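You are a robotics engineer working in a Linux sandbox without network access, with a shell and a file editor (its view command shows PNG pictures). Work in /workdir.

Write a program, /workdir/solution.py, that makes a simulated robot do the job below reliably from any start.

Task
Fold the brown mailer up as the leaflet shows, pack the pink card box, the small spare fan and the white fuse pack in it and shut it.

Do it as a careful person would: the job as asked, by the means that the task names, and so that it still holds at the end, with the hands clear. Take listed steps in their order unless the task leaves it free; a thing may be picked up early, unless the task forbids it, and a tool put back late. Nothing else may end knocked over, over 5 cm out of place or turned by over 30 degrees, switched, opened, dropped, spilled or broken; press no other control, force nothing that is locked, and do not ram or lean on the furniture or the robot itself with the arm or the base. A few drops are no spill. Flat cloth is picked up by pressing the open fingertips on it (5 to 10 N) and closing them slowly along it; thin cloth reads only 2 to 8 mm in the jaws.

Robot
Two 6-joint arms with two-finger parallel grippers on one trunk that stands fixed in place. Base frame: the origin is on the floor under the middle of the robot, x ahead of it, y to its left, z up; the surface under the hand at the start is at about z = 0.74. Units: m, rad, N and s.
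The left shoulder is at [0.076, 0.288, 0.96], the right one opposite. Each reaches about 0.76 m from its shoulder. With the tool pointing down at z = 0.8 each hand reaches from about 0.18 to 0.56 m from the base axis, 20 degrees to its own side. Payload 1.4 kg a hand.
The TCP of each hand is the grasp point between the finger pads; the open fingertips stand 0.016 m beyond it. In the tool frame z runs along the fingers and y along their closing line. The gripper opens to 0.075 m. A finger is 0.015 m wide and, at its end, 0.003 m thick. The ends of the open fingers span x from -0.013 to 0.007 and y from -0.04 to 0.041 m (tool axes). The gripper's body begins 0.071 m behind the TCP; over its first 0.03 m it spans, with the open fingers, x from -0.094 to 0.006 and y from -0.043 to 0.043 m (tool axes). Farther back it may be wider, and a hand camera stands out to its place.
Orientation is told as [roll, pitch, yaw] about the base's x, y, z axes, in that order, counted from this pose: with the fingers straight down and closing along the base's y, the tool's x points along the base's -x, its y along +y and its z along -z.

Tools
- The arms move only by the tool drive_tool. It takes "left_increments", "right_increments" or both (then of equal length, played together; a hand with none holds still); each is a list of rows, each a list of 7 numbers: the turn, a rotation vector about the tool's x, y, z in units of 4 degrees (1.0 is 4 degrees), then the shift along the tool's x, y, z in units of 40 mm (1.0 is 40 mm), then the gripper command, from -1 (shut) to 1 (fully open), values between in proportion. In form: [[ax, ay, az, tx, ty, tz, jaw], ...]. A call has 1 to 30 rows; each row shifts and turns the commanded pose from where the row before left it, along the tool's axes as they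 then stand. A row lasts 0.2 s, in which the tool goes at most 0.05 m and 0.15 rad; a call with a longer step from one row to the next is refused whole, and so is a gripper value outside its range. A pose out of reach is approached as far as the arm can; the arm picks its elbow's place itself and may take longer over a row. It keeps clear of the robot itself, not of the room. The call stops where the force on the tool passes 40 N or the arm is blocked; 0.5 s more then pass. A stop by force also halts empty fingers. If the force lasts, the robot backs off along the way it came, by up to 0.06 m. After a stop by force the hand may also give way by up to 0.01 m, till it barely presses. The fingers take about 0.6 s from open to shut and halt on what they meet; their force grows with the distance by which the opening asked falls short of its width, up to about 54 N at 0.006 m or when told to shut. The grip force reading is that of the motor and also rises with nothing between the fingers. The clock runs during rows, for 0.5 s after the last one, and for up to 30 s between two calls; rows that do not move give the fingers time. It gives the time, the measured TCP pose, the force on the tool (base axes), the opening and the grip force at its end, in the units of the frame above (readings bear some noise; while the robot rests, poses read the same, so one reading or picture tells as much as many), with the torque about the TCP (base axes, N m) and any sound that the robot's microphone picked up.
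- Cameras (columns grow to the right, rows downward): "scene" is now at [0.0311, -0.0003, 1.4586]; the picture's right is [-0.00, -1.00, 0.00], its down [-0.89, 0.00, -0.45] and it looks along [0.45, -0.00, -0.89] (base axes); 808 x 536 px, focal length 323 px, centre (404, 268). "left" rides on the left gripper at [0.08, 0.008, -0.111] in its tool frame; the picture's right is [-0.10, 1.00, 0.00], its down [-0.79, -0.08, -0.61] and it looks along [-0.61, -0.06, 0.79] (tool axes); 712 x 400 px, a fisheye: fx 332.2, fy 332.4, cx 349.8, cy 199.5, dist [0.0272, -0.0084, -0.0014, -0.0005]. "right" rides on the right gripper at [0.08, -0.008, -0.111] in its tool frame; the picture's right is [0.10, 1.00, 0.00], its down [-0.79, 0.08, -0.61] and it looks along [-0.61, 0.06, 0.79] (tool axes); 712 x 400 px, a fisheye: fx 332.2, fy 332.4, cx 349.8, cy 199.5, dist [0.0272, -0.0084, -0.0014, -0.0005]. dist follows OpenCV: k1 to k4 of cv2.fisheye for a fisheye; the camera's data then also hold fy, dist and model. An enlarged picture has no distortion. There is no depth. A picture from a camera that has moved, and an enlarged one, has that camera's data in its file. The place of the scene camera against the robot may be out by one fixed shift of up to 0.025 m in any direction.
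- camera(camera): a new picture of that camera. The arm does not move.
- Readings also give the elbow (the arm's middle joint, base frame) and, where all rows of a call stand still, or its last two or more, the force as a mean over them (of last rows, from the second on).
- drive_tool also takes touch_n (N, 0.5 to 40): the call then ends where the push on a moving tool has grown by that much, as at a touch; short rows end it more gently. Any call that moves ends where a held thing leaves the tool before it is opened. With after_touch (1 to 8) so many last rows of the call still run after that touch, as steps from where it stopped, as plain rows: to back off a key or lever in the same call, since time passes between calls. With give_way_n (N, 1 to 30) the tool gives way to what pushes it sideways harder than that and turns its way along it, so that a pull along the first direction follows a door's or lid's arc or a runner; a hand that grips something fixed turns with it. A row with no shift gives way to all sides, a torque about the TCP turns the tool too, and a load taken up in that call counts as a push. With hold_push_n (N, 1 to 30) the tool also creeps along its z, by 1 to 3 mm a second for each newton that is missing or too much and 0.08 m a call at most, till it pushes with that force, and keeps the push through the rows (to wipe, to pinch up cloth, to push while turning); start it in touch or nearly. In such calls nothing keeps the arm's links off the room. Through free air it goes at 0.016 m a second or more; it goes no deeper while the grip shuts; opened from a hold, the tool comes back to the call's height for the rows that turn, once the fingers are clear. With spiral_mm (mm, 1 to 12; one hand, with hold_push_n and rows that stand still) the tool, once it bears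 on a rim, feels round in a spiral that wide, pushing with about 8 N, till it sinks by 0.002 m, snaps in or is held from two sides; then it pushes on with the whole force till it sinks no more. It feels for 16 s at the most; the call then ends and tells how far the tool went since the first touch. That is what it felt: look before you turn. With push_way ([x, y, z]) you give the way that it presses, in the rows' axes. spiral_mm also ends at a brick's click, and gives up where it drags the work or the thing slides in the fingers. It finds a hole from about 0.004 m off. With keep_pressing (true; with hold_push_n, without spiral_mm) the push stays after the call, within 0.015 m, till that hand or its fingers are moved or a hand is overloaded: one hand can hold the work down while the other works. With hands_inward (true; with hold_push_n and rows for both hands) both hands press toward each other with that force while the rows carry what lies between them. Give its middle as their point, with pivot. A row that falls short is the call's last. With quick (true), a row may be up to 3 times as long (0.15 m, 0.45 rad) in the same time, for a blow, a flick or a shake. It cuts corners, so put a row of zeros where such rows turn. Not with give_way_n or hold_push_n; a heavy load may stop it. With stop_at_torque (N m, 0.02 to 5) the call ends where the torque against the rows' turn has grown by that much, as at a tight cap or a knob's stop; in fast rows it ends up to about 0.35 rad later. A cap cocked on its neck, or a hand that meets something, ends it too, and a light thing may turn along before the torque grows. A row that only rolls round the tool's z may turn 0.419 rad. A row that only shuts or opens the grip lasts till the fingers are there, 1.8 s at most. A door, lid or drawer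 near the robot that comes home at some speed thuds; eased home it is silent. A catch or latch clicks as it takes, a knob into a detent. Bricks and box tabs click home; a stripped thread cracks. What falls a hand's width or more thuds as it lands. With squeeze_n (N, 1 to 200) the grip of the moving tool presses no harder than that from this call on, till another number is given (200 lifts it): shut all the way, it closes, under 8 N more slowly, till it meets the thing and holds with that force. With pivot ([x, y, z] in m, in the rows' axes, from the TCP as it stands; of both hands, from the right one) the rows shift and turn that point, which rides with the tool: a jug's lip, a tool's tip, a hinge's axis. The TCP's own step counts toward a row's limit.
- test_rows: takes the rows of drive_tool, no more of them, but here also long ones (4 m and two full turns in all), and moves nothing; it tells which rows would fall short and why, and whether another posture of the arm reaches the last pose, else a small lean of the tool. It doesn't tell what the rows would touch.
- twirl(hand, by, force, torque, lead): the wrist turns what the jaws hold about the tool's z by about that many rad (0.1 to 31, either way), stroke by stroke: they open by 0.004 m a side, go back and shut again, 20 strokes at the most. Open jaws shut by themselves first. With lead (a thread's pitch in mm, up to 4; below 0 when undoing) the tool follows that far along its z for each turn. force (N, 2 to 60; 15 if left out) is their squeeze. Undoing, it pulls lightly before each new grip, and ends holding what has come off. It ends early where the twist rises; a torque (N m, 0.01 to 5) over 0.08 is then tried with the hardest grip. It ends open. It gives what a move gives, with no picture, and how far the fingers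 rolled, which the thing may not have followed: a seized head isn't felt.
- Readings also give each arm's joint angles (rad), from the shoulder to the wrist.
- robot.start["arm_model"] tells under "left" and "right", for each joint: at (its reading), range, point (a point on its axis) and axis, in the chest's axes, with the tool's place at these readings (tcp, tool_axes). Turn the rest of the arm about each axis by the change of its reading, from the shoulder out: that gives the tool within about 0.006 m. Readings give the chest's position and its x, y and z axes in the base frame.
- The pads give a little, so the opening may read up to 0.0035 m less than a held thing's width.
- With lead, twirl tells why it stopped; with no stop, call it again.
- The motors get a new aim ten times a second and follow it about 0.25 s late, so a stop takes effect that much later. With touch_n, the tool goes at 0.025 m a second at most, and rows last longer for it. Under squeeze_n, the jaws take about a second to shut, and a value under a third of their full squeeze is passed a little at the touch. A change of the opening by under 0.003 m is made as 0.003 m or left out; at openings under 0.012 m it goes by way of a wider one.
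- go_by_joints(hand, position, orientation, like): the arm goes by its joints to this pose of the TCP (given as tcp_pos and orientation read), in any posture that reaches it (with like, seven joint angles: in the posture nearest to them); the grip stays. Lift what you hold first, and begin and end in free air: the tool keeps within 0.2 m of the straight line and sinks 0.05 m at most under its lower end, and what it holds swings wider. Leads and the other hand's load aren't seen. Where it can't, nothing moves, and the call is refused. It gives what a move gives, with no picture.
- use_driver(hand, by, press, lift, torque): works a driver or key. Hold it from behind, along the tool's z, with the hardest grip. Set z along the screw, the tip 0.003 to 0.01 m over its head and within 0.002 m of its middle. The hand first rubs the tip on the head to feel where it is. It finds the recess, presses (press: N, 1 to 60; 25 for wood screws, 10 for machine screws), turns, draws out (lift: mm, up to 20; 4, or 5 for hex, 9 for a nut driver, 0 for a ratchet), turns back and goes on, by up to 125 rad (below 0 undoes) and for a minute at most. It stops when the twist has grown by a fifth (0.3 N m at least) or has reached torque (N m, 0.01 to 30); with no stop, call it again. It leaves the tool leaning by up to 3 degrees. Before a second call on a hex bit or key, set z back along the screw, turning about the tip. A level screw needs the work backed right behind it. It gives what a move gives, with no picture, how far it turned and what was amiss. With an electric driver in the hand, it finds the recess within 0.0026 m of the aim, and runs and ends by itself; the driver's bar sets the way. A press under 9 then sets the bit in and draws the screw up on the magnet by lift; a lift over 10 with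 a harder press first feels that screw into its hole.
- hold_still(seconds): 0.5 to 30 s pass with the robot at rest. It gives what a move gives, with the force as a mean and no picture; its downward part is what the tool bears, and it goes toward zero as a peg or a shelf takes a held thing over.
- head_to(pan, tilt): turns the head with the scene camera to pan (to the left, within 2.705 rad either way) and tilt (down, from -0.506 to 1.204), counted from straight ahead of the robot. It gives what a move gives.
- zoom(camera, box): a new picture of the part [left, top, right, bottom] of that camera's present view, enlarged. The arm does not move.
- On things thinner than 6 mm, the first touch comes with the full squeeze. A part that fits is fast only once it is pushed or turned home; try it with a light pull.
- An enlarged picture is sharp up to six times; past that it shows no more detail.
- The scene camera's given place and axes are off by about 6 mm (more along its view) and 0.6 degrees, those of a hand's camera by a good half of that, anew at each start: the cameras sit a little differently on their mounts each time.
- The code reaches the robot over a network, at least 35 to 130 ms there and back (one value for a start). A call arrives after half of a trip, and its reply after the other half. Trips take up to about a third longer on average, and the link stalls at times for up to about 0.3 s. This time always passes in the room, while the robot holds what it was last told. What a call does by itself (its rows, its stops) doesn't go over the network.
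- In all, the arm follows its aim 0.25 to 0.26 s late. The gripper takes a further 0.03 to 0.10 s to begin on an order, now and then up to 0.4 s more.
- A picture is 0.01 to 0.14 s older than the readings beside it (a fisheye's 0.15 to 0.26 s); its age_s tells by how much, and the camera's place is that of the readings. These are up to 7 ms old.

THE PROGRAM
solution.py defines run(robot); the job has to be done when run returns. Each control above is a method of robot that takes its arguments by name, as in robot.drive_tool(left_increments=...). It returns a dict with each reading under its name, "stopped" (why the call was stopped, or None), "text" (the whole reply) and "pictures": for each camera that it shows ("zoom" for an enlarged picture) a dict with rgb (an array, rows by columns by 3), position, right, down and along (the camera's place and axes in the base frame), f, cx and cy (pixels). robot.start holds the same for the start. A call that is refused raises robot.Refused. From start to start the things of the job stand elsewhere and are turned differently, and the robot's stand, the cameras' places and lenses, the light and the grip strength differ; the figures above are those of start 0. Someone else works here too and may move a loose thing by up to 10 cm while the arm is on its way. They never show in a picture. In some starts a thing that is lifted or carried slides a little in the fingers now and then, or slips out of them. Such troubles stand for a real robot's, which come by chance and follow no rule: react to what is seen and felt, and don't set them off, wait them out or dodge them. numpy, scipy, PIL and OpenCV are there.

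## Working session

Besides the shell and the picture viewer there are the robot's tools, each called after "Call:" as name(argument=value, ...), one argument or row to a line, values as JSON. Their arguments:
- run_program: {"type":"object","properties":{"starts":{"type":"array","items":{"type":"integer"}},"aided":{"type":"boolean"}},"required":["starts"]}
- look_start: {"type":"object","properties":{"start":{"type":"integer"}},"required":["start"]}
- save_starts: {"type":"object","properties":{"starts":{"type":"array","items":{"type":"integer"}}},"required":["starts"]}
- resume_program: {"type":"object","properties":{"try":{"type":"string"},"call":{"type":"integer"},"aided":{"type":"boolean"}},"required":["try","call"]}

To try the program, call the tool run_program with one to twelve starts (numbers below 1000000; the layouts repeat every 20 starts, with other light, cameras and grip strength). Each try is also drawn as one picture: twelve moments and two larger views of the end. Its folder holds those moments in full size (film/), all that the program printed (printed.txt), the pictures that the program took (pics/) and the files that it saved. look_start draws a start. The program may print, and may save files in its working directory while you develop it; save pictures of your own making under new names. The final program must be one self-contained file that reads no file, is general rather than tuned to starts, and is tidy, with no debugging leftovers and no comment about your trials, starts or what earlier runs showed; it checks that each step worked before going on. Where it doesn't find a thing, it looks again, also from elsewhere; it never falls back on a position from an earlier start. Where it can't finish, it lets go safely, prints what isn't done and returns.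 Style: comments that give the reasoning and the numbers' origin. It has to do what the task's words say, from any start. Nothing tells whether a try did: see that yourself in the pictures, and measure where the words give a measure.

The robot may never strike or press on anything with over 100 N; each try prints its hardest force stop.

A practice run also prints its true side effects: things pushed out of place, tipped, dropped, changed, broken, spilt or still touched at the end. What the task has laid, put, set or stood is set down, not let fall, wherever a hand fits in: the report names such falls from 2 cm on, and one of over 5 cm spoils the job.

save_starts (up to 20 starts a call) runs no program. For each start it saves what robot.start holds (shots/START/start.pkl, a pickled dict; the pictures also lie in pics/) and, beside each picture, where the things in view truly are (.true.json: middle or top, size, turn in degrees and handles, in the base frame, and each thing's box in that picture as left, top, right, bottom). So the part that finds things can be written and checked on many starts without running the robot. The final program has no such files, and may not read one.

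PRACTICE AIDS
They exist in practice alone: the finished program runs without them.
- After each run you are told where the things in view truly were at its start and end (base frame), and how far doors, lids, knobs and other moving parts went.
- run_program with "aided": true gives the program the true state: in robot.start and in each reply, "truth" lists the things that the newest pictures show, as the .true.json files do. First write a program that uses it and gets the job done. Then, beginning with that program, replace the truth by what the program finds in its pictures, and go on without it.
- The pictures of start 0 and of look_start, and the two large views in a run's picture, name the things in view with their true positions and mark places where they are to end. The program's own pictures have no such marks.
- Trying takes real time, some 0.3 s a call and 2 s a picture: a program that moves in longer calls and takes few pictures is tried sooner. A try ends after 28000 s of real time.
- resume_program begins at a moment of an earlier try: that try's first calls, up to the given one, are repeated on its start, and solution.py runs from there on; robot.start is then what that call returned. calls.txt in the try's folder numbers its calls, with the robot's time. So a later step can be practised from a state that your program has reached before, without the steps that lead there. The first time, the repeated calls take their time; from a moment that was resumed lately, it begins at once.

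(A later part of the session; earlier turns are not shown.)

```bash
cd /workdir; sed -n 1,270p src/p7_fold.py
```

```text
# ----------------------------------------------------------------------------------------- folding
# Unless s says otherwise, the left hand holds the mailer and the right one works on it. The tools'
# orientations were chosen so that the hands, with their cameras, clear the card and each other.

class Hold:
    """A hand's pinch on the wall whose foot is at 'foot', in the mailer's frame mirrored by s."""
    HEIGHT = 31

    def __init__(self, wall, hand, s, foot, R, tipped):
        self.wall, self.hand, self.s, self.foot, self.R = wall, hand, s, vec(*foot, 0), R
        self.tipped = tipped  # the pose that raises the flat side flap at the far end off the table
        self.outward = 2*(wall == 'front')  # past upright, the front wall would be in the way of an inner wall

    def pose(self, lift=0, outward=0, sideways=0):
        """outward leans the front wall away from the lid; sideways turns the whole mailer about v."""
        return dict(p=self.foot + rx(outward) @ (self.HEIGHT*UP) + lift*UP, R=ry(sideways) @ rx(outward) @ self.R)


def worker(s):
    return 'right' if s > 0 else 'left'


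def end(s):
    return 'R' if s > 0 else 'L'


def front_hold(s=1):
    return Hold('front', worker(-s), s, (-55, -51.5), leaning(180, 22), (40, 25, -12))


def side_tool(lean, pitch=22):
    """Jaws across the right wall, with the camera toward the front."""
    return ry(lean) @ rx(pitch) @ axes(-UP, x=(0, -1, 0))


def side_hold():
    return Hold('side', 'right', 1, (85, 0), side_tool(0), (12, 0, 13))


def side_angles(s, outer, top, inner):
    return {'outer' + end(s): outer, 'top' + end(s): top, 'inner' + end(s): inner}


def on_inner_wall(outer, rolled, r=37):
    """A fingertip on the right inner wall, r from its crease. Of the two creases that roll, the top's gives first."""
    top = min(0.85*rolled, 85)
    return panel('innerR', **side_angles(1, outer, top, rolled - top)).point((158.1 + r, 0, -2.9))


def raising(outer, force=1):
    """The upper finger under the straight side flap."""
    return dict(p=on_inner_wall(outer, 0), R=side_tool(60), f=1, F=force*vec(-sind(outer), 0, cosd(outer)), step=8)


def backed_off(way, distance):
    return dict(way, p=way['p'] - distance*way['R'][:, 2])


def behind(frame, point, R):
    """Closed fingertips, 12.6 by 6 mm, against the outer face of a panel at that point of it."""
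    out = -frame.R[:, 2]
    return dict(p=frame.point((*point, 0)) + out*(6.3*abs(out @ R[:, 0]) + 3*abs(out @ R[:, 1]) + CARD/2), R=R)


def across(frame, point, slant):
    """Jaws on both faces of a panel, coming from its right side and slanted toward its far end."""
    return dict(p=frame.point((*point, 0)),
                R=frame.R @ axes((-cosd(slant), -sind(slant), 0), x=(sind(slant), -cosd(slant), 0)))


def leaning_at(share, first, last):
    return leaning(*np.add(first, np.clip(share, 0, 1)*np.subtract(last, first)))


class Folder(Slider):
    def pinch(self, hand, frame, grip, gap, widths, what, options=None):
        """Closes the jaws on card. One layer reads about 2 mm, and empty jaws 0."""
        self.move(frame, options, **{hand: [dict(grip, gap=gap, step=10), dict(gap=-5, n=6)]})
        self.rep('pinched ' + what, hand)  #D
        if not widths[0] < self.arms[hand].opening < widths[1]:
            raise Trouble(f'the jaws did not close on the {what}')

    def release(self, hand, gap=45):
        """Lets go, draws the fingers back and parks the arm."""
        arm = self.arms[hand]
        if self.hold and self.hold.hand == hand:
            self.hold = None
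        self.move(WORLD, dict(squeeze_n=200), **{hand: [dict(F=NO_FORCE), dict(gap=gap, n=5)]})
        for by in (-70*arm.goal[1][:, 2], 40*UP - 40*arm.goal[1][:, 2], 70*UP, -35*arm.goal[1][:, 2]):
            if min(arm.spare(*step[:2]) for step in arm.plan([dict(by=by)], WORLD)) > 0.02:
                self.move(WORLD, **{hand: [dict(by=by, step=14)]})
                break
        self.park(hand)

    def take(self, hold):
        """Pinches a wall. A hand that holds the front wall keeps the mailer still till the other has the side."""
        if self.hold and (self.hold.wall, self.hold.hand) == (hold.wall, hold.hand):
            return
        if self.hold and (hold.wall == 'front' or self.hold.hand == hold.hand):
            self.release(self.hold.hand)
        self.look()
        gap, widths = (45, (0.8, 5)) if hold.wall == 'front' else (36, (4, 14))
        self.travel(hold.hand, self.box.mirrored(hold.s), dict(backed_off(hold.pose(), 70), gap=gap))
        self.confirm()
        self.pinch(hold.hand, self.box.mirrored(hold.s), hold.pose(), gap, widths, 'wall', dict(squeeze_n=200))
        before, self.hold = self.hold, hold
        if before:
            self.release(before.hand)

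    def held_box(self):
        """Where the holding hand feels the mailer to be."""
        hold, arm = self.hold, self.arms[self.hold.hand]
        tip, normal = arm.tip(), arm.actual()[1][:, 1]
        up = UP - normal*normal[2]
        yaw = bearing_of(normal) - bearing_of(hold.s*hold.R[:, 1]*(hold.s, 1, 1))
        foot = tip - up*(tip[2] - TABLE - CARD/2)/up[2]
        return on_table(*(foot - rz(yaw) @ (hold.foot*(hold.s, 1, 1)))[:2], yaw)

    def move_holder(self, *ways):
        self.move(self.held_box().mirrored(self.hold.s), **{self.hold.hand: ways})
        if self.arms[self.hold.hand].opening < 0.8:
            raise Trouble('the wall has slipped out of the jaws')

    def press_down(self, outward=3):
        """12 N on the wall keep the mailer from sliding or tipping under the other hand's work."""
        self.move_holder(dict(self.hold.pose(0, outward), step=6), dict(F=-12*UP))

    def carry(self, goal, lift=6, outward=0):
        """Takes the held mailer to a pose, just clear of the table, and sees whether it is there."""
        hold, to = self.hold, on_table(*goal).mirrored(self.hold.s)
        for _ in range(3):
            self.move_holder(dict(hold.pose(lift, outward), F=NO_FORCE, step=7),
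                             dict(hold.pose(lift, outward), frame=to, step=12), dict(hold.pose(), frame=to, step=5))
            self.expect(self.held_box())
            self.rep('carried', hold.hand); say('   held', flat_pose(self.box))  #D
            self.look(back=4, lid=6)
            # The wall may have slid along in the jaws.
            along = int(hold.wall == 'side')
            hold.foot[along] = self.box.mirrored(hold.s).local(self.arms[hold.hand].tip())[along]
            if self.distance_to(goal) < 15:
                return
        raise Trouble('the mailer does not follow the hand')

    def sweep(self, hand, frame, at, stops, force, most, extra=lambda a: NO_FORCE):
        """Follows the arc at(angle) from stop to stop. How hard to push along it is learnt from the lag."""
        def way(a):
            d = at(a + 0.5)['p'] - at(a - 0.5)['p']
            return d/np.linalg.norm(d)

        for a0, a1 in zip(stops, stops[1:]):
            self.move(frame, **{hand: [dict(at(a), F=force*way(a) + extra(a), step=8)
                                       for a in np.linspace(a0, a1, max(2, int(abs(a1 - a0)/4)) + 1)[1:]]})
            self.rep(f'sweep {a1:.0f} f{force:.1f}', hand, frame=frame, f=at(a1).get('f', 0))  #D
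            force = np.clip(force + 0.8*self.arms[hand].shortfall(frame.R @ way(a1)), 0, most)

    def fold_front(self):
        """With the front wall over the table's edge, one finger gets under it and lays it over."""
        # The x at which the finger meets the wall's edge: clear of the table, and with the hand clear of the cabinet.
        least, most = max(self.table.edge - 50, 231), max(self.table.edge - 10, 240)

        def is_there():
            x, y, _ = self.box.point((50, -115, 0))
            return least < x < most and abs(y + 50) < 45 and abs(flat_pose(self.box)[2] + 87) < 6

        self.slide_blank(vec((least + most)/2 + 112, 0, -87), is_there)
        pitch = np.interp(least, (231, 250), (13.5, 17))
        self.travel('left', self.box, dict(p=(-55, 55, 50), R=axes((0.95, 0, -1), y=(0, 1, 0)), gap=75))
        self.travel('right', self.box, dict(p=(50, -118, 40), gap=75, f=1,
                                            R=axes((-0.4, sind(pitch), -cosd(pitch)), x=(1, 0, 0))))
        self.confirm()
        self.expect(front=85, otherwise=[dict(front=45)])
        box = self.box

        def at(a):
            # The wall's edge first rides on the finger's flat side, and from 73 on the tip pushes its face.
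            v, z = (-46 - 62.5*cosd(a), -14 + 62.5*sind(a)) if a < 73 else (-51.5 - 48*cosd(a), 48*sind(a))
            return dict(p=vec(50, v, z), step=4, f=1)

        self.move(box, left=[dict(p=(-55, 55, 10)), dict(p=(-55, 55, 2), step=3), dict(F=-20*UP)])
        self.move(box, right=[dict(p=(50, -124, 15), f=1, step=8), dict(p=(50, -124, -13), step=8),
                              dict(p=(50, -111, -13), F=(0, 4, 0), step=3),
                              *[dict(at(a), F=(0, 3, 3*cosd(a))) for a in range(5, 76, 5)]])
        self.rep('front 75', 'right', f=1)  #D
        # At about 136 its ears come down on the side flaps.
        self.sweep('right', box, at, (75, 85, 96, 108, 120, 132, 143), 3.5, 7)
        self.rep('front top', 'right', f=1)  #D
        self.wait(10)
        self.move(box, right=[*[dict(at(a), F=NO_FORCE) for a in range(136, 60, -8)], dict(p=(50, -100, 100))])
        self.move(box, left=[dict(F=NO_FORCE), dict(by=(-30, 0, 100))])
        self.park()
        self.look()
        self.rep('front')  #D
        if self.angle('front') < 70:
            raise Trouble('the front wall does not stay up')
        self.take(front_hold())

    def crease_back(self):
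        """Breaks the back crease: the right hand holds the back wall flat while the left one lifts the base.

        A fresh crease is stiffer than a broken one, so a pull on the lid would bend the lid's crease instead.
        """
        self.take(front_hold())
        self.carry(vec(np.clip(self.table.edge + 50, 370, 400), -15, -106), 25, 15)
        self.travel('right', self.box, dict(p=(70, 76, 50), R=leaning(45, 32, 70), gap=0))
        self.move(self.box, right=[dict(p=(50, 76, 12)), dict(p=(50, 76, 4), step=3), dict(F=-9*UP)])
        self.expect(back=24)
        held = self.held_box()

        def at(a, force=0):
            # The front wall hardly turns: its crease gives way as the base rises.
            return dict(self.hold.pose(0, -a/8), F=force*vec(0, sind(a), cosd(a)), step=8,
                        frame=held.nudged(np.r_[held.R @ (0, 103*(1 - cosd(a)), 103*sind(a)), 0, 0, 0]))

        self.move(held, left=[at(a, 1.5) for a in np.linspace(0, 64, 13)[1:]])
        self.rep('base up', 'left')  #D
        self.wait(6)
        self.move(held, left=[at(a) for a in np.linspace(64, 30, 7)[1:]])
        self.move(self.box, right=[dict(F=NO_FORCE), dict(by=(30, 0, 45)), dict(by=(110, -10, 30))])
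        self.park('right')
        self.move(held, left=[at(a) for a in range(25, -1, -5)])
        self.expect(self.held_box())
        self.look(lid=5)
        if self.angle('back') < 14:
            raise Trouble('the back crease did not break')

    def fold_back(self):
        """The right hand pinches the lid and lays the back wall over with it, then stands both upright."""
        self.take(front_hold())
        self.carry(vec(np.clip(self.table.edge + 60, 395, 425), 20, -131), 25, 15)
        self.press_down(22)  # the front wall leans out of the lid's way
        self.mailer['front'] = 68
        self.look(back=6, lid=6)
        box, first = self.box, self.angle('back')

        def grip(back, lid):
            return across(panel('lid', back=back, lid=lid), (60, 180), 40)

        def at(back):
            return grip(back, np.interp(back, (25, 60, 95, 160), (0, -5, -8, -62)))

        def toward_crease(back):
            return -np.interp(back, (25, 55), (0, 4))*vec(0, cosd(back), sind(back))

        self.travel('right', box, dict(backed_off(grip(first, self.angle('lid')), 70), gap=70))
        self.pinch('right', box, grip(first, self.angle('lid')), 70, (0.8, 5), 'lid')
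        # From 136 on the ears press on the side flaps and are bent backward.
        self.expect(front=87, back=85, lid=-15, back_earR=-20, back_earL=-20,
                    otherwise=[dict(back=55, lid=-5, back_earR=0, back_earL=0)])
        stops = [first] + [a for a in (45, 62, 80, 98, 110, 122, 134, 145, 153, 160, 160, 160) if a > first + 8]
        self.sweep('right', box, at, stops, 1, 14, toward_crease)
        self.wait(25)
        self.rep('held', 'right')  #D
        # Folding has bent the lid backward; a moment on the other side of straight takes most of that out.
        self.move(box, right=[dict(grip(back, lid), F=NO_FORCE, step=8)
                              for back, lid in ((145, -52), (130, -40), (115, -25), (100, -5), (90, 8))])
        self.wait(4)
        self.move(box, right=[dict(grip(90, -12), step=8)])
        self.release('right')
        self.press_down(0)
        self.look()
        if self.angle('back') < 72:
            raise Trouble('the back wall does not stay up')

    def fold_ear(self, s, ear):
        """Closed fingers push an ear round to 156, and it springs back to 90."""
        hand, box, back = worker(s), self.box.mirrored(s), ear == 'back_ear'
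        leans = ((6, 60, 60), (-36, 60, 88)) if back else ((-25, 48, 75), (16, 50, 25))

        def at(a, force=0):
            frame = panel(ear + 'R', front=85, back=self.angle('back'), **{ear + 'R': a})
```

```bash
cd /workdir; sed -n 270,520p src/p7_fold.py
```

```text
            frame = panel(ear + 'R', front=85, back=self.angle('back'), **{ear + 'R': a})
            return dict(behind(frame, (120, 76.5 if back else -76.5), leaning_at(a/160, *leans)),
                        F=force*frame.R[:, 2], step=6)

        # The back ear may stand up to 35 behind the wall's plane, its tip 28 mm; the fingers come in behind that.
        first = dict(at(-30), p=vec(112, 100, 26)) if back else at(-18)
        name = ear + end(s)
        self.travel(hand, box, dict(backed_off(first, 60), gap=0))
        self.expect(**{name: 88})
        self.move(box, **{hand: [dict(first, step=20), *[at(a, 1) for a in np.linspace(-12, 157, 18)]]})
        self.rep(name + ' top', hand, frame=box)  #D
        self.wait(5)
        self.move(box, **{hand: [*[at(a) for a in np.linspace(147, 60, 8)], dict(by=30*UP - 70*at(60)['R'][:, 2])]})
        self.park(hand)
        self.look(back=5, lid=6)
        if self.angle(name) < 55:
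            raise Trouble('an ear does not stay folded')

    def raise_flap(self, s):
        """Tips the mailer so that a finger gets under the flat side flap, and breaks the flap's first crease."""
        hand, box, hold = worker(s), self.box.mirrored(s), self.hold
        under = on_inner_wall(20, 0)
        self.travel(hand, box, dict(p=under + (70, 0, 25), R=side_tool(60), gap=0, f=1))
        held = self.held_box().mirrored(hold.s)
        self.move(held, **{hold.hand: [dict(hold.pose(*hold.tipped), F=NO_FORCE, step=8)]})
        self.move(box, **{hand: [dict(p=under + (40, 0, 0), f=1), dict(p=under, step=10)]})
        self.move(held, **{hold.hand: [dict(hold.pose(0, hold.outward), step=6), dict(F=-12*UP)]})
        self.expect(**side_angles(s, 45, 0, 0))
        self.move(box, **{hand: [*[raising(a) for a in range(25, 86, 5)], *[raising(a, 0) for a in (70, 55, 40, 30)],
                                 dict(by=(70, 0, 0)), dict(by=(20, 0, 80))]})
        self.park(hand)
        self.look(back=5, lid=6)
        self.rep('flap')  #D
        if self.angle('outer' + end(s)) < 30:
            raise Trouble('the side flap does not stay up')

    def nudge_back_wall(self, then):
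        """A side locks only while the back wall stands at 85 or more, or else the ear is in the way of its top.

        Till the first side holds it, the wall sags to about 80. A push on the wing sets it up for some 20 s.
        """
        def at(back):
            wing = panel('wingR', back=back, lid=self.angle('lid') + 4)
            return dict(behind(wing, (119, 170), side_tool(60, 0)), gap=0, f=0, step=10)

        first = at(self.angle('back') - 12)
        self.travel('right', self.box, backed_off(first, 45))
        self.move(self.box, right=[first, at(98)])
        self.rep('nudged', 'right')  #D
        self.mailer['back'] = 89
        self.move(self.box, right=[dict(backed_off(at(96), 60), step=30), *then])

    def roll_side(self, s):
        """One finger holds the outer wall upright while the other rolls the inner wall over the ears and down."""
        hand, box = worker(s), self.box.mirrored(s)
        outer, rolled = self.angle('outer' + end(s)), self.angle('top' + end(s)) + self.angle('inner' + end(s))

        def rolling(a):
            tip = on_inner_wall(90, a, np.interp(a, (110, 160), (37, 54)))
            u, _, z = tip - (92, 0, np.interp(a, (110, 160), (31, 12)))  # from the finger on the outer wall
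            return dict(p=tip, R=side_tool(np.clip(np.degrees(np.arctan2(z, -u)), 0, 60)), f=1, F=(-1, 0, -1.5),
                        gap=min(np.hypot(u, z) - 3, 70), step=6)

        if rolled < 45:
            ways = [dict(raising(a), gap=np.interp(a, (45, 90), (0, 70))) for a in np.linspace(outer - 10, 90, 11)]
        else:
            # A flap that has sprung open again is curled, so the lower finger has to stand it up.
            ways = [dict(p=panel('outerR', outerR=a).point((119, 0, -2.9)), R=side_tool(60), f=-1, gap=75,
                         F=2*vec(-sind(a), 0, cosd(a)), step=6) for a in np.linspace(outer - 10, 90, 11)]
        before = dict(ways[0], p=ways[0]['p'] + (70, 0, 15), F=NO_FORCE, step=30)
        ways = [before, dict(ways[0], F=NO_FORCE, step=20), *ways[1:]]
        if s > 0:
            self.nudge_back_wall([dict(before, p=before['p']*(1, 1, 0) + 130*UP), before])
        else:
            self.travel(hand, box, before)
        self.expect(**side_angles(s, 89, 81, 99), otherwise=[side_angles(s, 52, 41, 64)])
        self.move(box, **{hand: ways[1:]})
        self.rep('side up')  #D
        for first, last in ((10, 90), (100, 160)):
            if last > rolled:
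                self.move(box, **{hand: [rolling(a) for a in range(first, last + 1, 10) if a > rolled - 25]})
                self.rep(f'roll {last}')  #D
        self.move(box, **{hand: [dict(p=(91, 0, 12), R=side_tool(0), gap=26, f=-1, F=-2.5*UP, step=4)]})
        self.seat_tab(hand, box)

    def clicked(self):
        return any('click' in sound for sound in self.sounds)

    def seat_tab(self, hand, box):
        """Pinches the double wall low down and lets the fingers drag it downward, so that its tab enters the slot."""
        # It takes up to 28 N to bring the walls together (9.6 mm). The outer finger has to slide in the drag, though,
        # so the jaws then let go for a moment and close again lightly.
        self.move(box, dict(squeeze_n=36), **{hand: [dict(p=(85, 0, 17), gap=-5, f=0, F=NO_FORCE, n=9)]})
        self.rep(f'squeeze {NOW["grip"]}', hand, frame=box)  #D
        self.move(box, **{hand: [dict(gap=14, n=3)]})
        self.move(box, dict(squeeze_n=10), **{hand: [dict(gap=-5, n=7)]})
        self.rep(f'light {NOW["grip"]}', hand, frame=box)  #D
        # Under a steady push the pads creep along the card. At about 30 N the arm would count as blocked.
        for force, rows in ((12, 5), (16, 3), (20, 3), (21, 15), (22, 15), (23, 25)):
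            if not self.clicked():
                self.move(box, **{hand: [dict(F=-force*UP, n=rows)]})
                self.rep(f'drag {force} {NOW["grip"]}', hand, frame=box)  #D
        self.move(box, **{hand: [dict(F=NO_FORCE), dict(gap=26, n=4), dict(p=(85, -15, 90))]})
        self.park(hand)
        self.look(back=4, lid=6)

    def seat_again(self, s):
        """For a double wall that stands although its tab has not clicked."""
        hand, above = worker(s), dict(p=(85, -15, 95), R=side_tool(0), gap=30, f=0)
        if s > 0:
            self.nudge_back_wall([dict(above, p=(140, -15, 125), step=30), above])
        else:
            self.travel(hand, self.box.mirrored(s), above)
        self.move(self.box.mirrored(s), **{hand: [dict(p=(85, 0, 15), step=10)]})
        self.expect(otherwise=[side_angles(s, 52, 41, 64)])
        self.seat_tab(hand, self.box.mirrored(s))

    def fold_side(self, s):
        """Ears first, then the wall. For the left side, the finished right wall serves as the handle."""
        self.take(front_hold() if s > 0 else side_hold())
        self.carry(*((vec(465, 40, -100), 25, 15) if s > 0 else (vec(460, -60, -81), 12)))
        self.press_down(self.hold.outward)
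        for ear in ('back_ear', 'front_ear'):
            if self.angle(ear + end(s)) < 55:
                self.fold_ear(s, ear)
        self.mark('ears' + end(s))  #D
        self.sounds.clear()
        if self.angle('outer' + end(s)) < 30:
            self.raise_flap(s)
        self.mark('flap' + end(s))  #D
        if self.angle('outer' + end(s)) < 80:
            self.roll_side(s)
        if self.angle('outer' + end(s)) > 80 and not self.clicked():
            self.seat_again(s)
        if self.angle('outer' + end(s)) < 80 or not self.clicked():
            raise Trouble('the side wall did not click into its slot')

    def fold_wing(self, s):
        """Closed fingers push a wing round to 156. The lid gives way to them, and they allow for that."""
        self.take(front_hold(s))
        self.carry(vec(455, 10*s, -90 - 18*s))
        self.press_down(0)
        hand, box, lid, name = worker(s), self.box.mirrored(s), self.angle('lid'), 'wing' + end(s)

        def at(a):
            frame = panel('wingR', back=89, lid=np.interp(a, (0, 15, 70, 130), (lid, -3, -3, -20)), wingR=a)
            return dict(behind(frame, (119, 164.4), leaning_at(a/160, (-6, 74, 88), (-46, 50, -5))), step=6)

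        self.travel(hand, box, dict(backed_off(at(-30), 60), gap=0))
        self.expect(**{name: 90}, otherwise=[{name: 50}])
        self.move(box, **{hand: [at(-30), at(0)]})
        self.sweep(hand, box, at, (0, 30, 60, 90, 120, 140, 156), 1.5, 4)
        self.wait(5)
        self.move(box, **{hand: [*[dict(at(a), F=NO_FORCE) for a in np.linspace(146, 60, 8)],
                                 dict(by=20*UP - 70*at(60)['R'][:, 2])]})
        self.park(hand)
        self.look(lid=8)
        if self.angle(name) < 78:
            raise Trouble('a wing does not stay folded')

    def crease_tuck(self):
        """Pinches the tuck and folds it to 124, from where it springs back to 68; then tilts the lid forward."""
        self.take(front_hold())
        self.carry(vec(465, 0, -131))
        self.release('left')
        self.look(lid=6, tuck=10)
        box = self.box

        def at(lid, tuck, force=NO_FORCE):
            return dict(across(panel('tuck', back=89, lid=lid, tuck=tuck), (26, 234.1), 60), F=force, step=8)

        first = at(self.angle('lid'), self.angle('tuck'))
        self.travel('right', box, dict(backed_off(first, 55), gap=60))
        self.confirm()
        self.pinch('right', box, first, 60, (0.8, 5), 'tuck', dict(squeeze_n=200))
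        self.expect(lid=12, tuck=68, otherwise=[dict(lid=-20, tuck=40)])
        # The push downward keeps the box in its place.
        for a0, a1 in ((0, 30), (40, 90), (96, 124)):
            self.move(box, right=[at(np.interp(a, (50, 124), (-18, -34)), a,
                                     (0, np.interp(a, (0, 20, 124), (0, -0.5, -1.5)), -5))
                                  for a in np.linspace(a0, a1, 6)])
            self.rep(f'tuck {a1}')  #D
        self.wait(5)
        self.move(box, right=[at(lid, tuck, (0, -1, -3.5))
                              for lid, tuck in ((-25, 105), (-10, 85), (0, 70), (15, 60), (25, 55), (36, 50))])
        self.rep('lid preset')  #D
        self.wait(3)
        self.move(box, right=[at(12, 66)])
        self.release('right', 40)
        self.look()
        if self.angle('tuck') < 55:
            raise Trouble('the tuck does not stay bent')

    def shut_lid(self):
        """The jaws straddle the ridge between lid and tuck. One finger brings the lid down while the other
        bends the tuck in, so that it passes behind the front wall; then the first one presses the lid home.
        """
        def straddle(lid, tuck, on_lid=0, on_tuck=0):
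            angles = dict(back=90.5, lid=lid, tuck=tuck)
            a = panel('lid', **angles).point((15, 180, -CARD/2))
            b = panel('tuck', **angles).point((15, 255, -CARD/2))
            y = (b - a)/np.linalg.norm(b - a)
            inward = np.cross((1, 0, 0), y)
            return dict(p=b + 1.5*y - 6.3*sind(32)*inward, R=axes(cosd(32)*inward - (sind(32), 0, 0), y=y), f=1,
                        gap=np.linalg.norm(b - a) - 1, step=6,
                        F=-on_lid*vec(0, cosd(lid), sind(lid)) - on_tuck*vec(0, cosd(lid + tuck), sind(lid + tuck)))

        def press(lid, line, gap, force):
            y = vec(0, -sind(line), cosd(line))
            return dict(p=panel('lid', back=90.5, lid=lid).point((15, 182, -CARD/2 - 3)) - 4*UP, f=-1, gap=gap, step=5,
                        R=axes(cosd(32)*np.cross((1, 0, 0), y) - (sind(32), 0, 0), y=y),
                        F=-force*vec(0, cosd(lid), sind(lid)))

        lid, tuck = self.angle('lid'), self.angle('tuck')
        first = straddle(lid, tuck)
        first['gap'] += 4
        self.travel('right', self.box, dict(first, p=first['p'] + 45*vec(0, cosd(lid + 36), sind(lid + 36))))
        self.confirm()
        box, offset = self.box, np.zeros(3)
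        self.move(box, right=[first])
        # Lid, tuck and the forces on them, which just make their creases give. Each stage makes up for the last's lag.
        for stage in ([(lid + 8, tuck, 0.6, 0.2), (28, tuck, 1.2, 0.3), (38, tuck + 3, 1.3, 0.3)],
                      [(39, 85, 0.8, 1), (40, 95, 0.9, 1.4)], [(41, 106, 1.1, 1.8), (42, 116, 1.4, 2.1)],
                      [(47, 116, 1.5, 2), (52, 116, 1.5, 2)], [(56, 116, 1.5, 2), (60, 116, 1.5, 2)],
                      [(64, 115, 1.5, 2), (68, 113, 1.5, 1.8)]):
            ways = [straddle(*values) for values in stage]
            self.move(box, right=[dict(way, p=way['p'] + offset) for way in ways])
            offset = np.clip(offset + 0.8*(ways[-1]['p'] - box.local(self.arms['right'].tip(1))), -10, 10)
            self.rep(f'lid {np.array(stage[-1][:2])} {np.round(offset)}')  #D
        self.move(box, right=[press(71, 116, 42, 2), press(77, 102, 52, 2.5)])
        self.move(box, right=[press(83, 92, 58, 2.5), press(88, 85, 58, 3), press(91, 85, 58, 6)])
        self.rep('pressed', 'right', f=-1)  #D
        self.wait(10)
        self.move(box, right=[dict(F=NO_FORCE), dict(by=(20, 0, 70), step=10)])
        # Had the tuck come down outside the front wall, the lid would spring back to 53.
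        self.expect(lid=90, tuck=90, otherwise=[dict(lid=53, tuck=70)])
        self.park()
        self.look()
        # From above, a lid that is a little ajar looks shut; from the side its edge stands out against the table.
        self.travel('right', self.box, dict(p=(60, 0, 150), R=leaning(0, 20), gap=75))
        state, sure, found = fit_mailer(self.hand_view('right')[0], {**self.mailer, 'lid': min(self.angle('lid'), 78)},
                                        dict(x=5, y=5, yaw=2, lid=15))
        self.seen(0, state, sure, found)  #D
        self.park()
```

```bash
cd /workdir; cat src/p8_pack.py; cat src/p2_model.py
```

```text
# ----------------------------------------------------------------------------------------- packing

PACKING = vec(465, -20, -90)  # here both hands reach into the tray
ASIDE = 330  # beyond this |y| a thing is out of the way of the blank and of the hands that fold it


def item_grip(span, lean, height=0):
    """In a thing's own frame: the lowest corner of the fingertips stays 3 mm over what it lies on."""
    return dict(p=(3 + 6.5*abs(sind(lean)) + height)*UP, R=leaning(span, lean))


class Packer(Folder):
    def arm_spheres(self):
        return np.vstack([arm.spheres() for arm in self.arms.values()])

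    def find(self, item):
        item.pose = None
        for view in self.views():
            pose = search_item(view, item, self.arm_spheres())
            if pose is not None:
                item.pose = fit_item(self.close_up(vec(*pose[:2], TABLE), 70) if view is self.scene else view,
                                     item, pose)
                if item.pose is not None:
                    self.found(item)  #D
                    return self.park()
        raise Trouble(f'the {item.name} was not found')

    def contents(self):
        """The area (mm²) that things cover in the tray, as far as the front wall lets the scene camera see it."""
        view = self.close_up(self.box.origin, 90)
        floor = np.stack(np.meshgrid(np.arange(-78., 79), np.arange(-18., 48), CARD + Item.HEIGHT), -1)[:, :, 0]
        return (view.sample(view.card, view.project(self.box.point(floor))) < 0.5).sum()

    def ease(self, item, hand, span, lean, frame, height, solids=()):
        """How easily a hand holds a thing there and that far above: the least of its joints' play and its room."""
        arm, grip = self.arms[hand], item_grip(span, lean)
        tip, R = frame.point(grip['p']), frame.R @ grip['R']
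        spare = min(arm.reach(tip + h*UP, R) for h in (0, height))
        if spare < 0.025:
            return -1
        others = [other.solid() for other in self.items if other is not item and other.pose is not None]
        room = clearance(arm.spheres((tip - 16*R[:, 2], R, 75)), [STAND, *self.table.solids()[2:], *others, *solids])
        return min(spare, 0.4, (room - 4)/40)

    def packing_grasp(self, item, pose, box):
        """The best (ease, hand, span, lean) for taking a thing from this pose into the tray."""
        def ease(hand, span, lean):
            return min(self.ease(item, hand, span, lean, on_table(*pose), 60, walls),
                       self.ease(item, hand, span, lean, box.times(item.place(span)), 85)) - 0.001*abs(lean)

        walls = mailer_solids({**self.mailer, **dict(zip(('x', 'y', 'yaw'), flat_pose(box)))}) if self.angle('back') else []
        return max((ease(*grasp), *grasp) for grasp in itertools.product(SIDE, item.spans, item.leans))

    def pick(self, item, hand, span, lean):
        """Takes a last look from close by, grips with 10 N, which dents nothing, and lifts by 27 mm."""
        gap = min(item.width(span)/cosd(wrap(span, 90)) + 30, 75)
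        self.travel(hand, on_table(*item.pose), dict(item_grip(span, lean, 55), gap=gap))
        view, _ = self.hand_view(hand)
        pose = fit_item(view, item, item.pose)
        self.found(item, pose)  #D
        if pose is None or np.linalg.norm(pose[:2] - item.pose[:2]) > 12:
            raise Trouble(f'the {item.name} is no longer where it was')
        at = on_table(*pose)
        self.move(at, dict(squeeze_n=10), **{hand: [dict(item_grip(span, lean, 25), step=10), dict(n=2),
                                                    dict(item_grip(span, lean), step=6), dict(gap=-5, n=8)]})
        item.pose, self.carried = None, (item, hand, span, lean)
        self.move(at, **{hand: [dict(item_grip(span, lean, 27), step=7)]})
        self.check_grip()

    def check_grip(self):
        item, hand, span, _ = self.carried
        self.rep('grip ' + item.colour, hand)  #D
        if not -5 < self.arms[hand].opening - item.width(span) < 3:
            raise Trouble(f'the {item.name} is not in the jaws')

    def set_down(self, frame, opening, aside=(0, 0, 0)):
        """Lowers what is carried onto the frame's origin, opens the jaws by a little and rises."""
        item, hand, span, lean = self.carried
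        self.check_grip()
        grip = item_grip(span, lean)
        self.move(frame, **{hand: [dict(grip, p=grip['p'] + aside + 5*UP, step=7),
                                   dict(p=grip['p'] - 0.5*UP, step=3), dict(n=2)]})
        self.check_grip()
        self.carried = None
        self.move(frame, **{hand: [dict(gap=min(item.width(span) + opening, 75), n=5)]})
        self.move(frame, dict(squeeze_n=200), **{hand: [dict(by=40*UP, step=8), dict(by=40*UP, step=14)]})

    def set_aside(self, item):
        """Moves a thing to a bare spot beside the work, from where it can be packed later."""
        hand = 'left' if item.pose[1] > 0 else 'right'
        # A card box far off, with its length across the arm, is gripped askew and turns straight in the jaws.
        spans = (0, 90, 180, 270) if max(item.size) < 60 else np.add.outer(item.spans, (0, 20, -20, 35, -35)).ravel()
        grasps = sorted(((self.ease(item, hand, span, lean, on_table(*item.pose), 55)
                          - 0.002*lean - 0.005*abs(wrap(span, 90)), span, lean)
                         for span in spans for lean in (0, 15, 28, 38, 48)), reverse=True)
        bare = Table(self.overview()).bare | (np.linalg.norm(MAP[..., :2] - item.pose[:2], axis=2) < item.radius + 15)
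        room = CELL*cv2.distanceTransform(bare.astype('u1'), cv2.DIST_L2, 5)
        spots = MAP[::4, ::4][(room[::4, ::4] > item.radius + 12) & (SIDE[hand]*MAP[::4, ::4, 1] > ASIDE + 15)]
        spots = sorted(spots, key=lambda spot: np.linalg.norm(spot[:2] - (410, SIDE[hand]*ASIDE)))
        others = [other.pose[:2] for other in self.items if other is not item and other.pose is not None]
        spots = [spot for spot in spots if all(np.linalg.norm(spot[:2] - other) > 100 for other in others)]
        for (_, span, lean), spot in itertools.product(grasps[:3], spots[:150:3]):
            straight = span - wrap(span, 90)
            pose = vec(*spot[:2], 180 - straight)
            if min(self.ease(item, hand, span, lean, on_table(*item.pose), 55),
                   self.ease(item, hand, straight, lean, on_table(*pose), 80),
                   self.packing_grasp(item, pose, on_table(*PACKING))[0] - 0.05) > 0:
                break
        else:
            raise Trouble(f'there is no way to move the {item.name} aside')
        say('   aside', item.colour, item.pose, '->', pose, span, lean)  #D
        self.pick(item, hand, span, lean)
        self.carried = (item, hand, straight, lean)
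        self.travel(hand, on_table(*pose), item_grip(straight, lean, 27))
        self.set_down(on_table(*pose), 24)
        item.pose = pose
        self.park(hand)

    def clear_the_middle(self):
        self.look()
        for item in self.items:
            self.find(item)
        for item in sorted(self.items, key=lambda item: -abs(item.pose[1])):
            if abs(item.pose[1]) < ASIDE:
                self.set_aside(item)

    def pack(self, item):
        self.look()
        if self.distance_to(PACKING) > 25:
            self.take(front_hold())
            self.carry(PACKING)
        if self.hold:
            self.release(self.hold.hand)
        # An earlier try may have ended with the thing in the tray.
        if not self.has_arrived(item):
            self.put_in(item)
            if not self.has_arrived(item):
                raise Trouble(f'the {item.name} is not in the mailer')

    def has_arrived(self, item):
        """Whether more of the tray's floor is covered than before; two thirds of a thing are in sight there."""
        covered = self.contents()
        say('   covered', self.covered, covered, 'share', round((covered - self.covered)/np.prod(item.size), 2))  #D
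        if covered - self.covered < 0.35*np.prod(item.size):
            return False
        self.covered, item.pose = covered, None
        return True

    def put_in(self, item):
        self.find(item)
        if self.packing_grasp(item, item.pose, self.box)[0] < 0:
            self.set_aside(item)
        _, hand, span, lean = self.packing_grasp(item, item.pose, self.box)
        self.pick(item, hand, span, lean)

        def place(*at):
            return self.box.times(item.place(span, *at))

        # It is carried low as far as the tray's side, so that it would not fall far if it slipped.
        self.travel(hand, place(-SIDE[hand]*165, -30), item_grip(span, lean, 27))
        self.check_grip()
        self.confirm()
        self.move(place(-SIDE[hand]*165, -30), **{hand: [
            dict(item_grip(span, lean, 78), step=12), dict(item_grip(span, lean, 78), frame=place(item.u, -10), step=14),
            dict(item_grip(span, lean, 70), frame=place(), step=8)]})
        # The outer two come down 3 mm nearer to the side walls, clear of the card box in the middle.
        self.set_down(place(), 6, rz(span - item.bearing) @ (3*np.sign(item.u)*(abs(item.u) > 20), 0, 0))
        self.move(self.box, **{hand: [dict(by=(0, -30, 20))]})
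        self.park(hand)
        self.look()
        self.found(item)  #D

# ------------------------------------------------------------------------------------------ shapes

class Plate:
    """A convex polygon with a thickness: a panel of the mailer, a thing to pack, a piece of furniture."""

    def __init__(self, polygon, thickness, spacing=4.0):
        xy = cv2.convexHull(np.array(polygon, 'f4'))[:, 0].astype(float)
        n, h, d = len(xy), thickness/2, np.roll(xy, -1, 0) - xy
        self.corners = np.vstack([np.c_[xy, np.full(n, w)] for w in (-h, h)])
        outward = np.c_[d[:, 1], -d[:, 0], np.zeros(n)]/np.linalg.norm(d, axis=1)[:, None]
        self.normals, self.offsets = np.vstack([outward, UP, -UP]), np.r_[(outward[:, :2]*xy).sum(1), h, h]
        edges = [(k + i, k + (i + 1) % n) for k in (0, n) for i in range(n)] + [(i, n + i) for i in range(n)]
        points, ways = [], []
        for a, b in self.corners[edges]:
            length = np.linalg.norm(b - a)
            count = int((length - 1)/spacing)
            points += [a + (b - a)*(k + 0.5)/count for k in range(count)]
            ways += [(b - a)/length]*count
        self.points, self.ways = np.array(points), np.array(ways)

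    def distance(self, frame, points):
        """From each point to the plate; a little too small off its corners."""
        return (frame.local(points) @ self.normals.T - self.offsets).max(1)

    def hit(self, frame, eye, points):
        """Whether the ray from the eye through each point meets the plate."""
        eye = frame.local(eye)
        slope = (frame.local(points) - eye) @ self.normals.T
        t = (self.offsets - self.normals @ eye)/np.where(abs(slope) < 1e-9, 1e-9, slope)
        return np.where(slope < 0, t, 0).max(1) < np.where(slope >= 0, t, np.inf).min(1)


def rectangle(length, width):
    return np.array([(-1, -1), (1, -1), (1, 1), (-1, 1)])*(length/2, width/2)


def prism(polygon, bottom, top):
    return Plate(polygon, top - bottom, 300), Frame((top + bottom)/2*UP, np.eye(3))


def block(x, y, z):
    return prism(list(itertools.product(x, y)), *z)


STAND = block((-200, 162), (-750, 750), (0, 890))  # the cabinet that carries the arms
CARD = 2.8


def mailer_panels():
    """Each panel's parent, a point on its crease, the crease's axis and its shape, as measured on the flat blank."""
    def both(half):
        return half + [(-u, v) for u, v in half]

    panels = {}

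    def add(name, parent, point, outline):
        axis = np.cross((*np.sign(point), 0), UP)
        panels[name] = (parent, vec(*point, 0), axis, Plate(outline, CARD))

    add('base', None, (0, 0), both([(88.2, -51.5), (88.2, 51.5)]))
    add('front', 'base', (0, -51.5), both([(86, -51.5), (86, -115)]))
    add('back', 'base', (0, 51.5), both([(86, 51.5), (86, 114.4)]))
    add('lid', 'back', (0, 114.4), both([(78, 114.4), (78, 214.1)]))
    add('tuck', 'lid', (0, 214.1), both([(73, 214.1)] + [(53 + 20*cosd(a), 250.5 + 20*sind(a))
                                                         for a in np.linspace(0, 90, 5)]))
    ear = [(85, 54.8), (129.7, 55.2), (133.2, 59), (133.2, 97), (109.5, 111.3), (85, 113)]
    wing = [(77, 117.5), (89, 119.3), (99.5, 124), (116, 139), (131.7, 160.5), (131.7, 190), (77, 208)]
    for end, s in (('R', 1), ('L', -1)):
        for name, parent, outline in (
                ('front_ear', 'front', [(u, -v) for u, v in ear]), ('back_ear', 'back', ear), ('wing', 'lid', wing),
                ('outer', 'base', [(88.2, -53.3), (151.3, -53.3), (151.3, 53.3), (88.2, 53.3)]),
                ('top', 'outer' + end, [(151.3, -51), (158.1, -51), (158.1, 51), (151.3, 51)]),
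                ('inner', 'top' + end, [(158.1, -49), (220.3, -46.3), (220.3, 46.3), (158.1, 49)])):
            add(name + end, parent, (s*outline[0][0], 0), [(s*u, v) for u, v in outline])
    return panels


PANELS = mailer_panels()


def panel_frames(angles):
    """For each panel, what takes a point of the flat blank (u, v, w off its mid-plane) to its folded place."""
    frames = {'base': Frame(CARD/2*UP, np.eye(3))}
    for name, (parent, point, axis, _) in list(PANELS.items())[1:]:
        R = turn(axis*rad(angles.get(name, 0)))
        frames[name] = frames[parent].times(Frame(point - R @ point, R))
    return frames


def panel(name, **angles):
    return panel_frames(angles)[name]


def mailer_solids(state):
    """state holds x, y, yaw and the angle of every crease that is not flat."""
    box = on_table(state['x'], state['y'], state['yaw'])
    return [(PANELS[name][3], box.times(frame)) for name, frame in panel_frames(state).items()]


class Item:
    """A thing to pack. The jaws span it along its x or y ('spans', as bearings of the camera's side).

    Its place in the tray is at 'u', with the hand's camera toward 'bearing' and one of the 'leans';
    with these the fingers and the camera clear the walls, the lid and the things already packed.
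    """
    HEIGHT = 16

    def __init__(self, name, colour, size, spans, u, bearing, leans):
        self.name, self.colour, self.size, self.spans = name, colour, size, spans
        self.u, self.bearing, self.leans = u, bearing, leans
        self.plate = Plate(rectangle(*size), self.HEIGHT, 2.0)
        self.radius = np.hypot(*size)/2
        self.pose = None  # x, y and yaw, while it is known to lie on the table

    def width(self, span):
        return self.size[int(abs(wrap(span, 180)) < 45)]

    def solid(self, pose=None):
        x, y, yaw = self.pose if pose is None else pose
        return self.plate, Frame((x, y, TABLE + self.HEIGHT/2), rz(yaw))

    def place(self, span, u=None, v=2):
        """Its own frame within the mailer's, as it is put in when the jaws span it that way."""
        return Frame((self.u if u is None else u, v, CARD), rz(self.bearing - span))


def things_to_pack():
    return [Item('pink card box', 'pink', (70, 45), (0, 180), 9, -90, (27,)),
            Item('small spare fan', 'black', (50, 50), (0, 90, 180, 270), -45, 180, (-15, 0, 10)),
            Item('white fuse pack', 'white', (55, 32), (90, 270), 54, 0, (-15, 0, 10))]


def finger_points():
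    """One finger in tool axes: a straight edge on the camera's side, a slanted one opposite."""
    profile = np.array([(-64, -94, 20), (-58, -94, 20), (-48, -73, 20), (-30, -54, 14),
                        (-11, -34, 8), (3, -19, 5.5), (16, -6, 3)]).T
    points = []
    for z in (16, 8, -1, -12, -25, -40, -52, -64):
        slanted, thick = (np.interp(z, profile[0], row) for row in profile[1:])
        points += [(x, y, z, 0) for x in np.linspace(slanted, 6.5, int(2 + (6.5 - slanted)/16)) for y in (0, thick)]
    return np.array(points)


FINGER = finger_points()


def arm_spheres(hand, q, gap):
    """Spheres (x, y, z, radius) round the fingers, palm, motor, camera, wrist and forearm."""
    p, R, P, A = chain(hand, q)
    s, finger = SIDE[hand], FINGER + (0, max(gap, 0)/2, 0, 0)
    tool = np.vstack([finger, finger*(1, -1, 1, 1),
                      [(x, y, -76, 14) for x in range(-80, 0, 18) for y in (-30, -10, 10, 30)],
                      [(-44, 0, z, 31) for z in (-105, -130, -155)],
                      [(x, s*(x + 20)/13, -118, r) for x, r in ((5, 8), (20, 8), (35, 8), (50, 8), (62, 8), (84, 20))]])
    tool[:, :3] = tool[:, :3] @ R.T + p
    forearm = turn(A[1]*rad(13.8)) @ (P[3] - P[2])/252
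    return np.vstack([tool, (*(P[4] + 55*s*A[4]), 42), (*P[4], 36), (*(0.6*P[3] + 0.4*P[4] + 40*s*A[4]), 36),
                      (*P[3], 45), [(*(P[3] - forearm*d), 42) for d in range(30, 241, 35)]])


def clearance(spheres, solids=(), other=None):
    gaps = [(plate.distance(frame, spheres[:, :3]) - spheres[:, 3]).min() for plate, frame in solids]
    if other is not None:
        apart = np.linalg.norm(spheres[:, None, :3] - other[:, :3], axis=2)
        gaps.append((apart - spheres[:, 3:] - other[:, 3]).min())
    return min(gaps)
```

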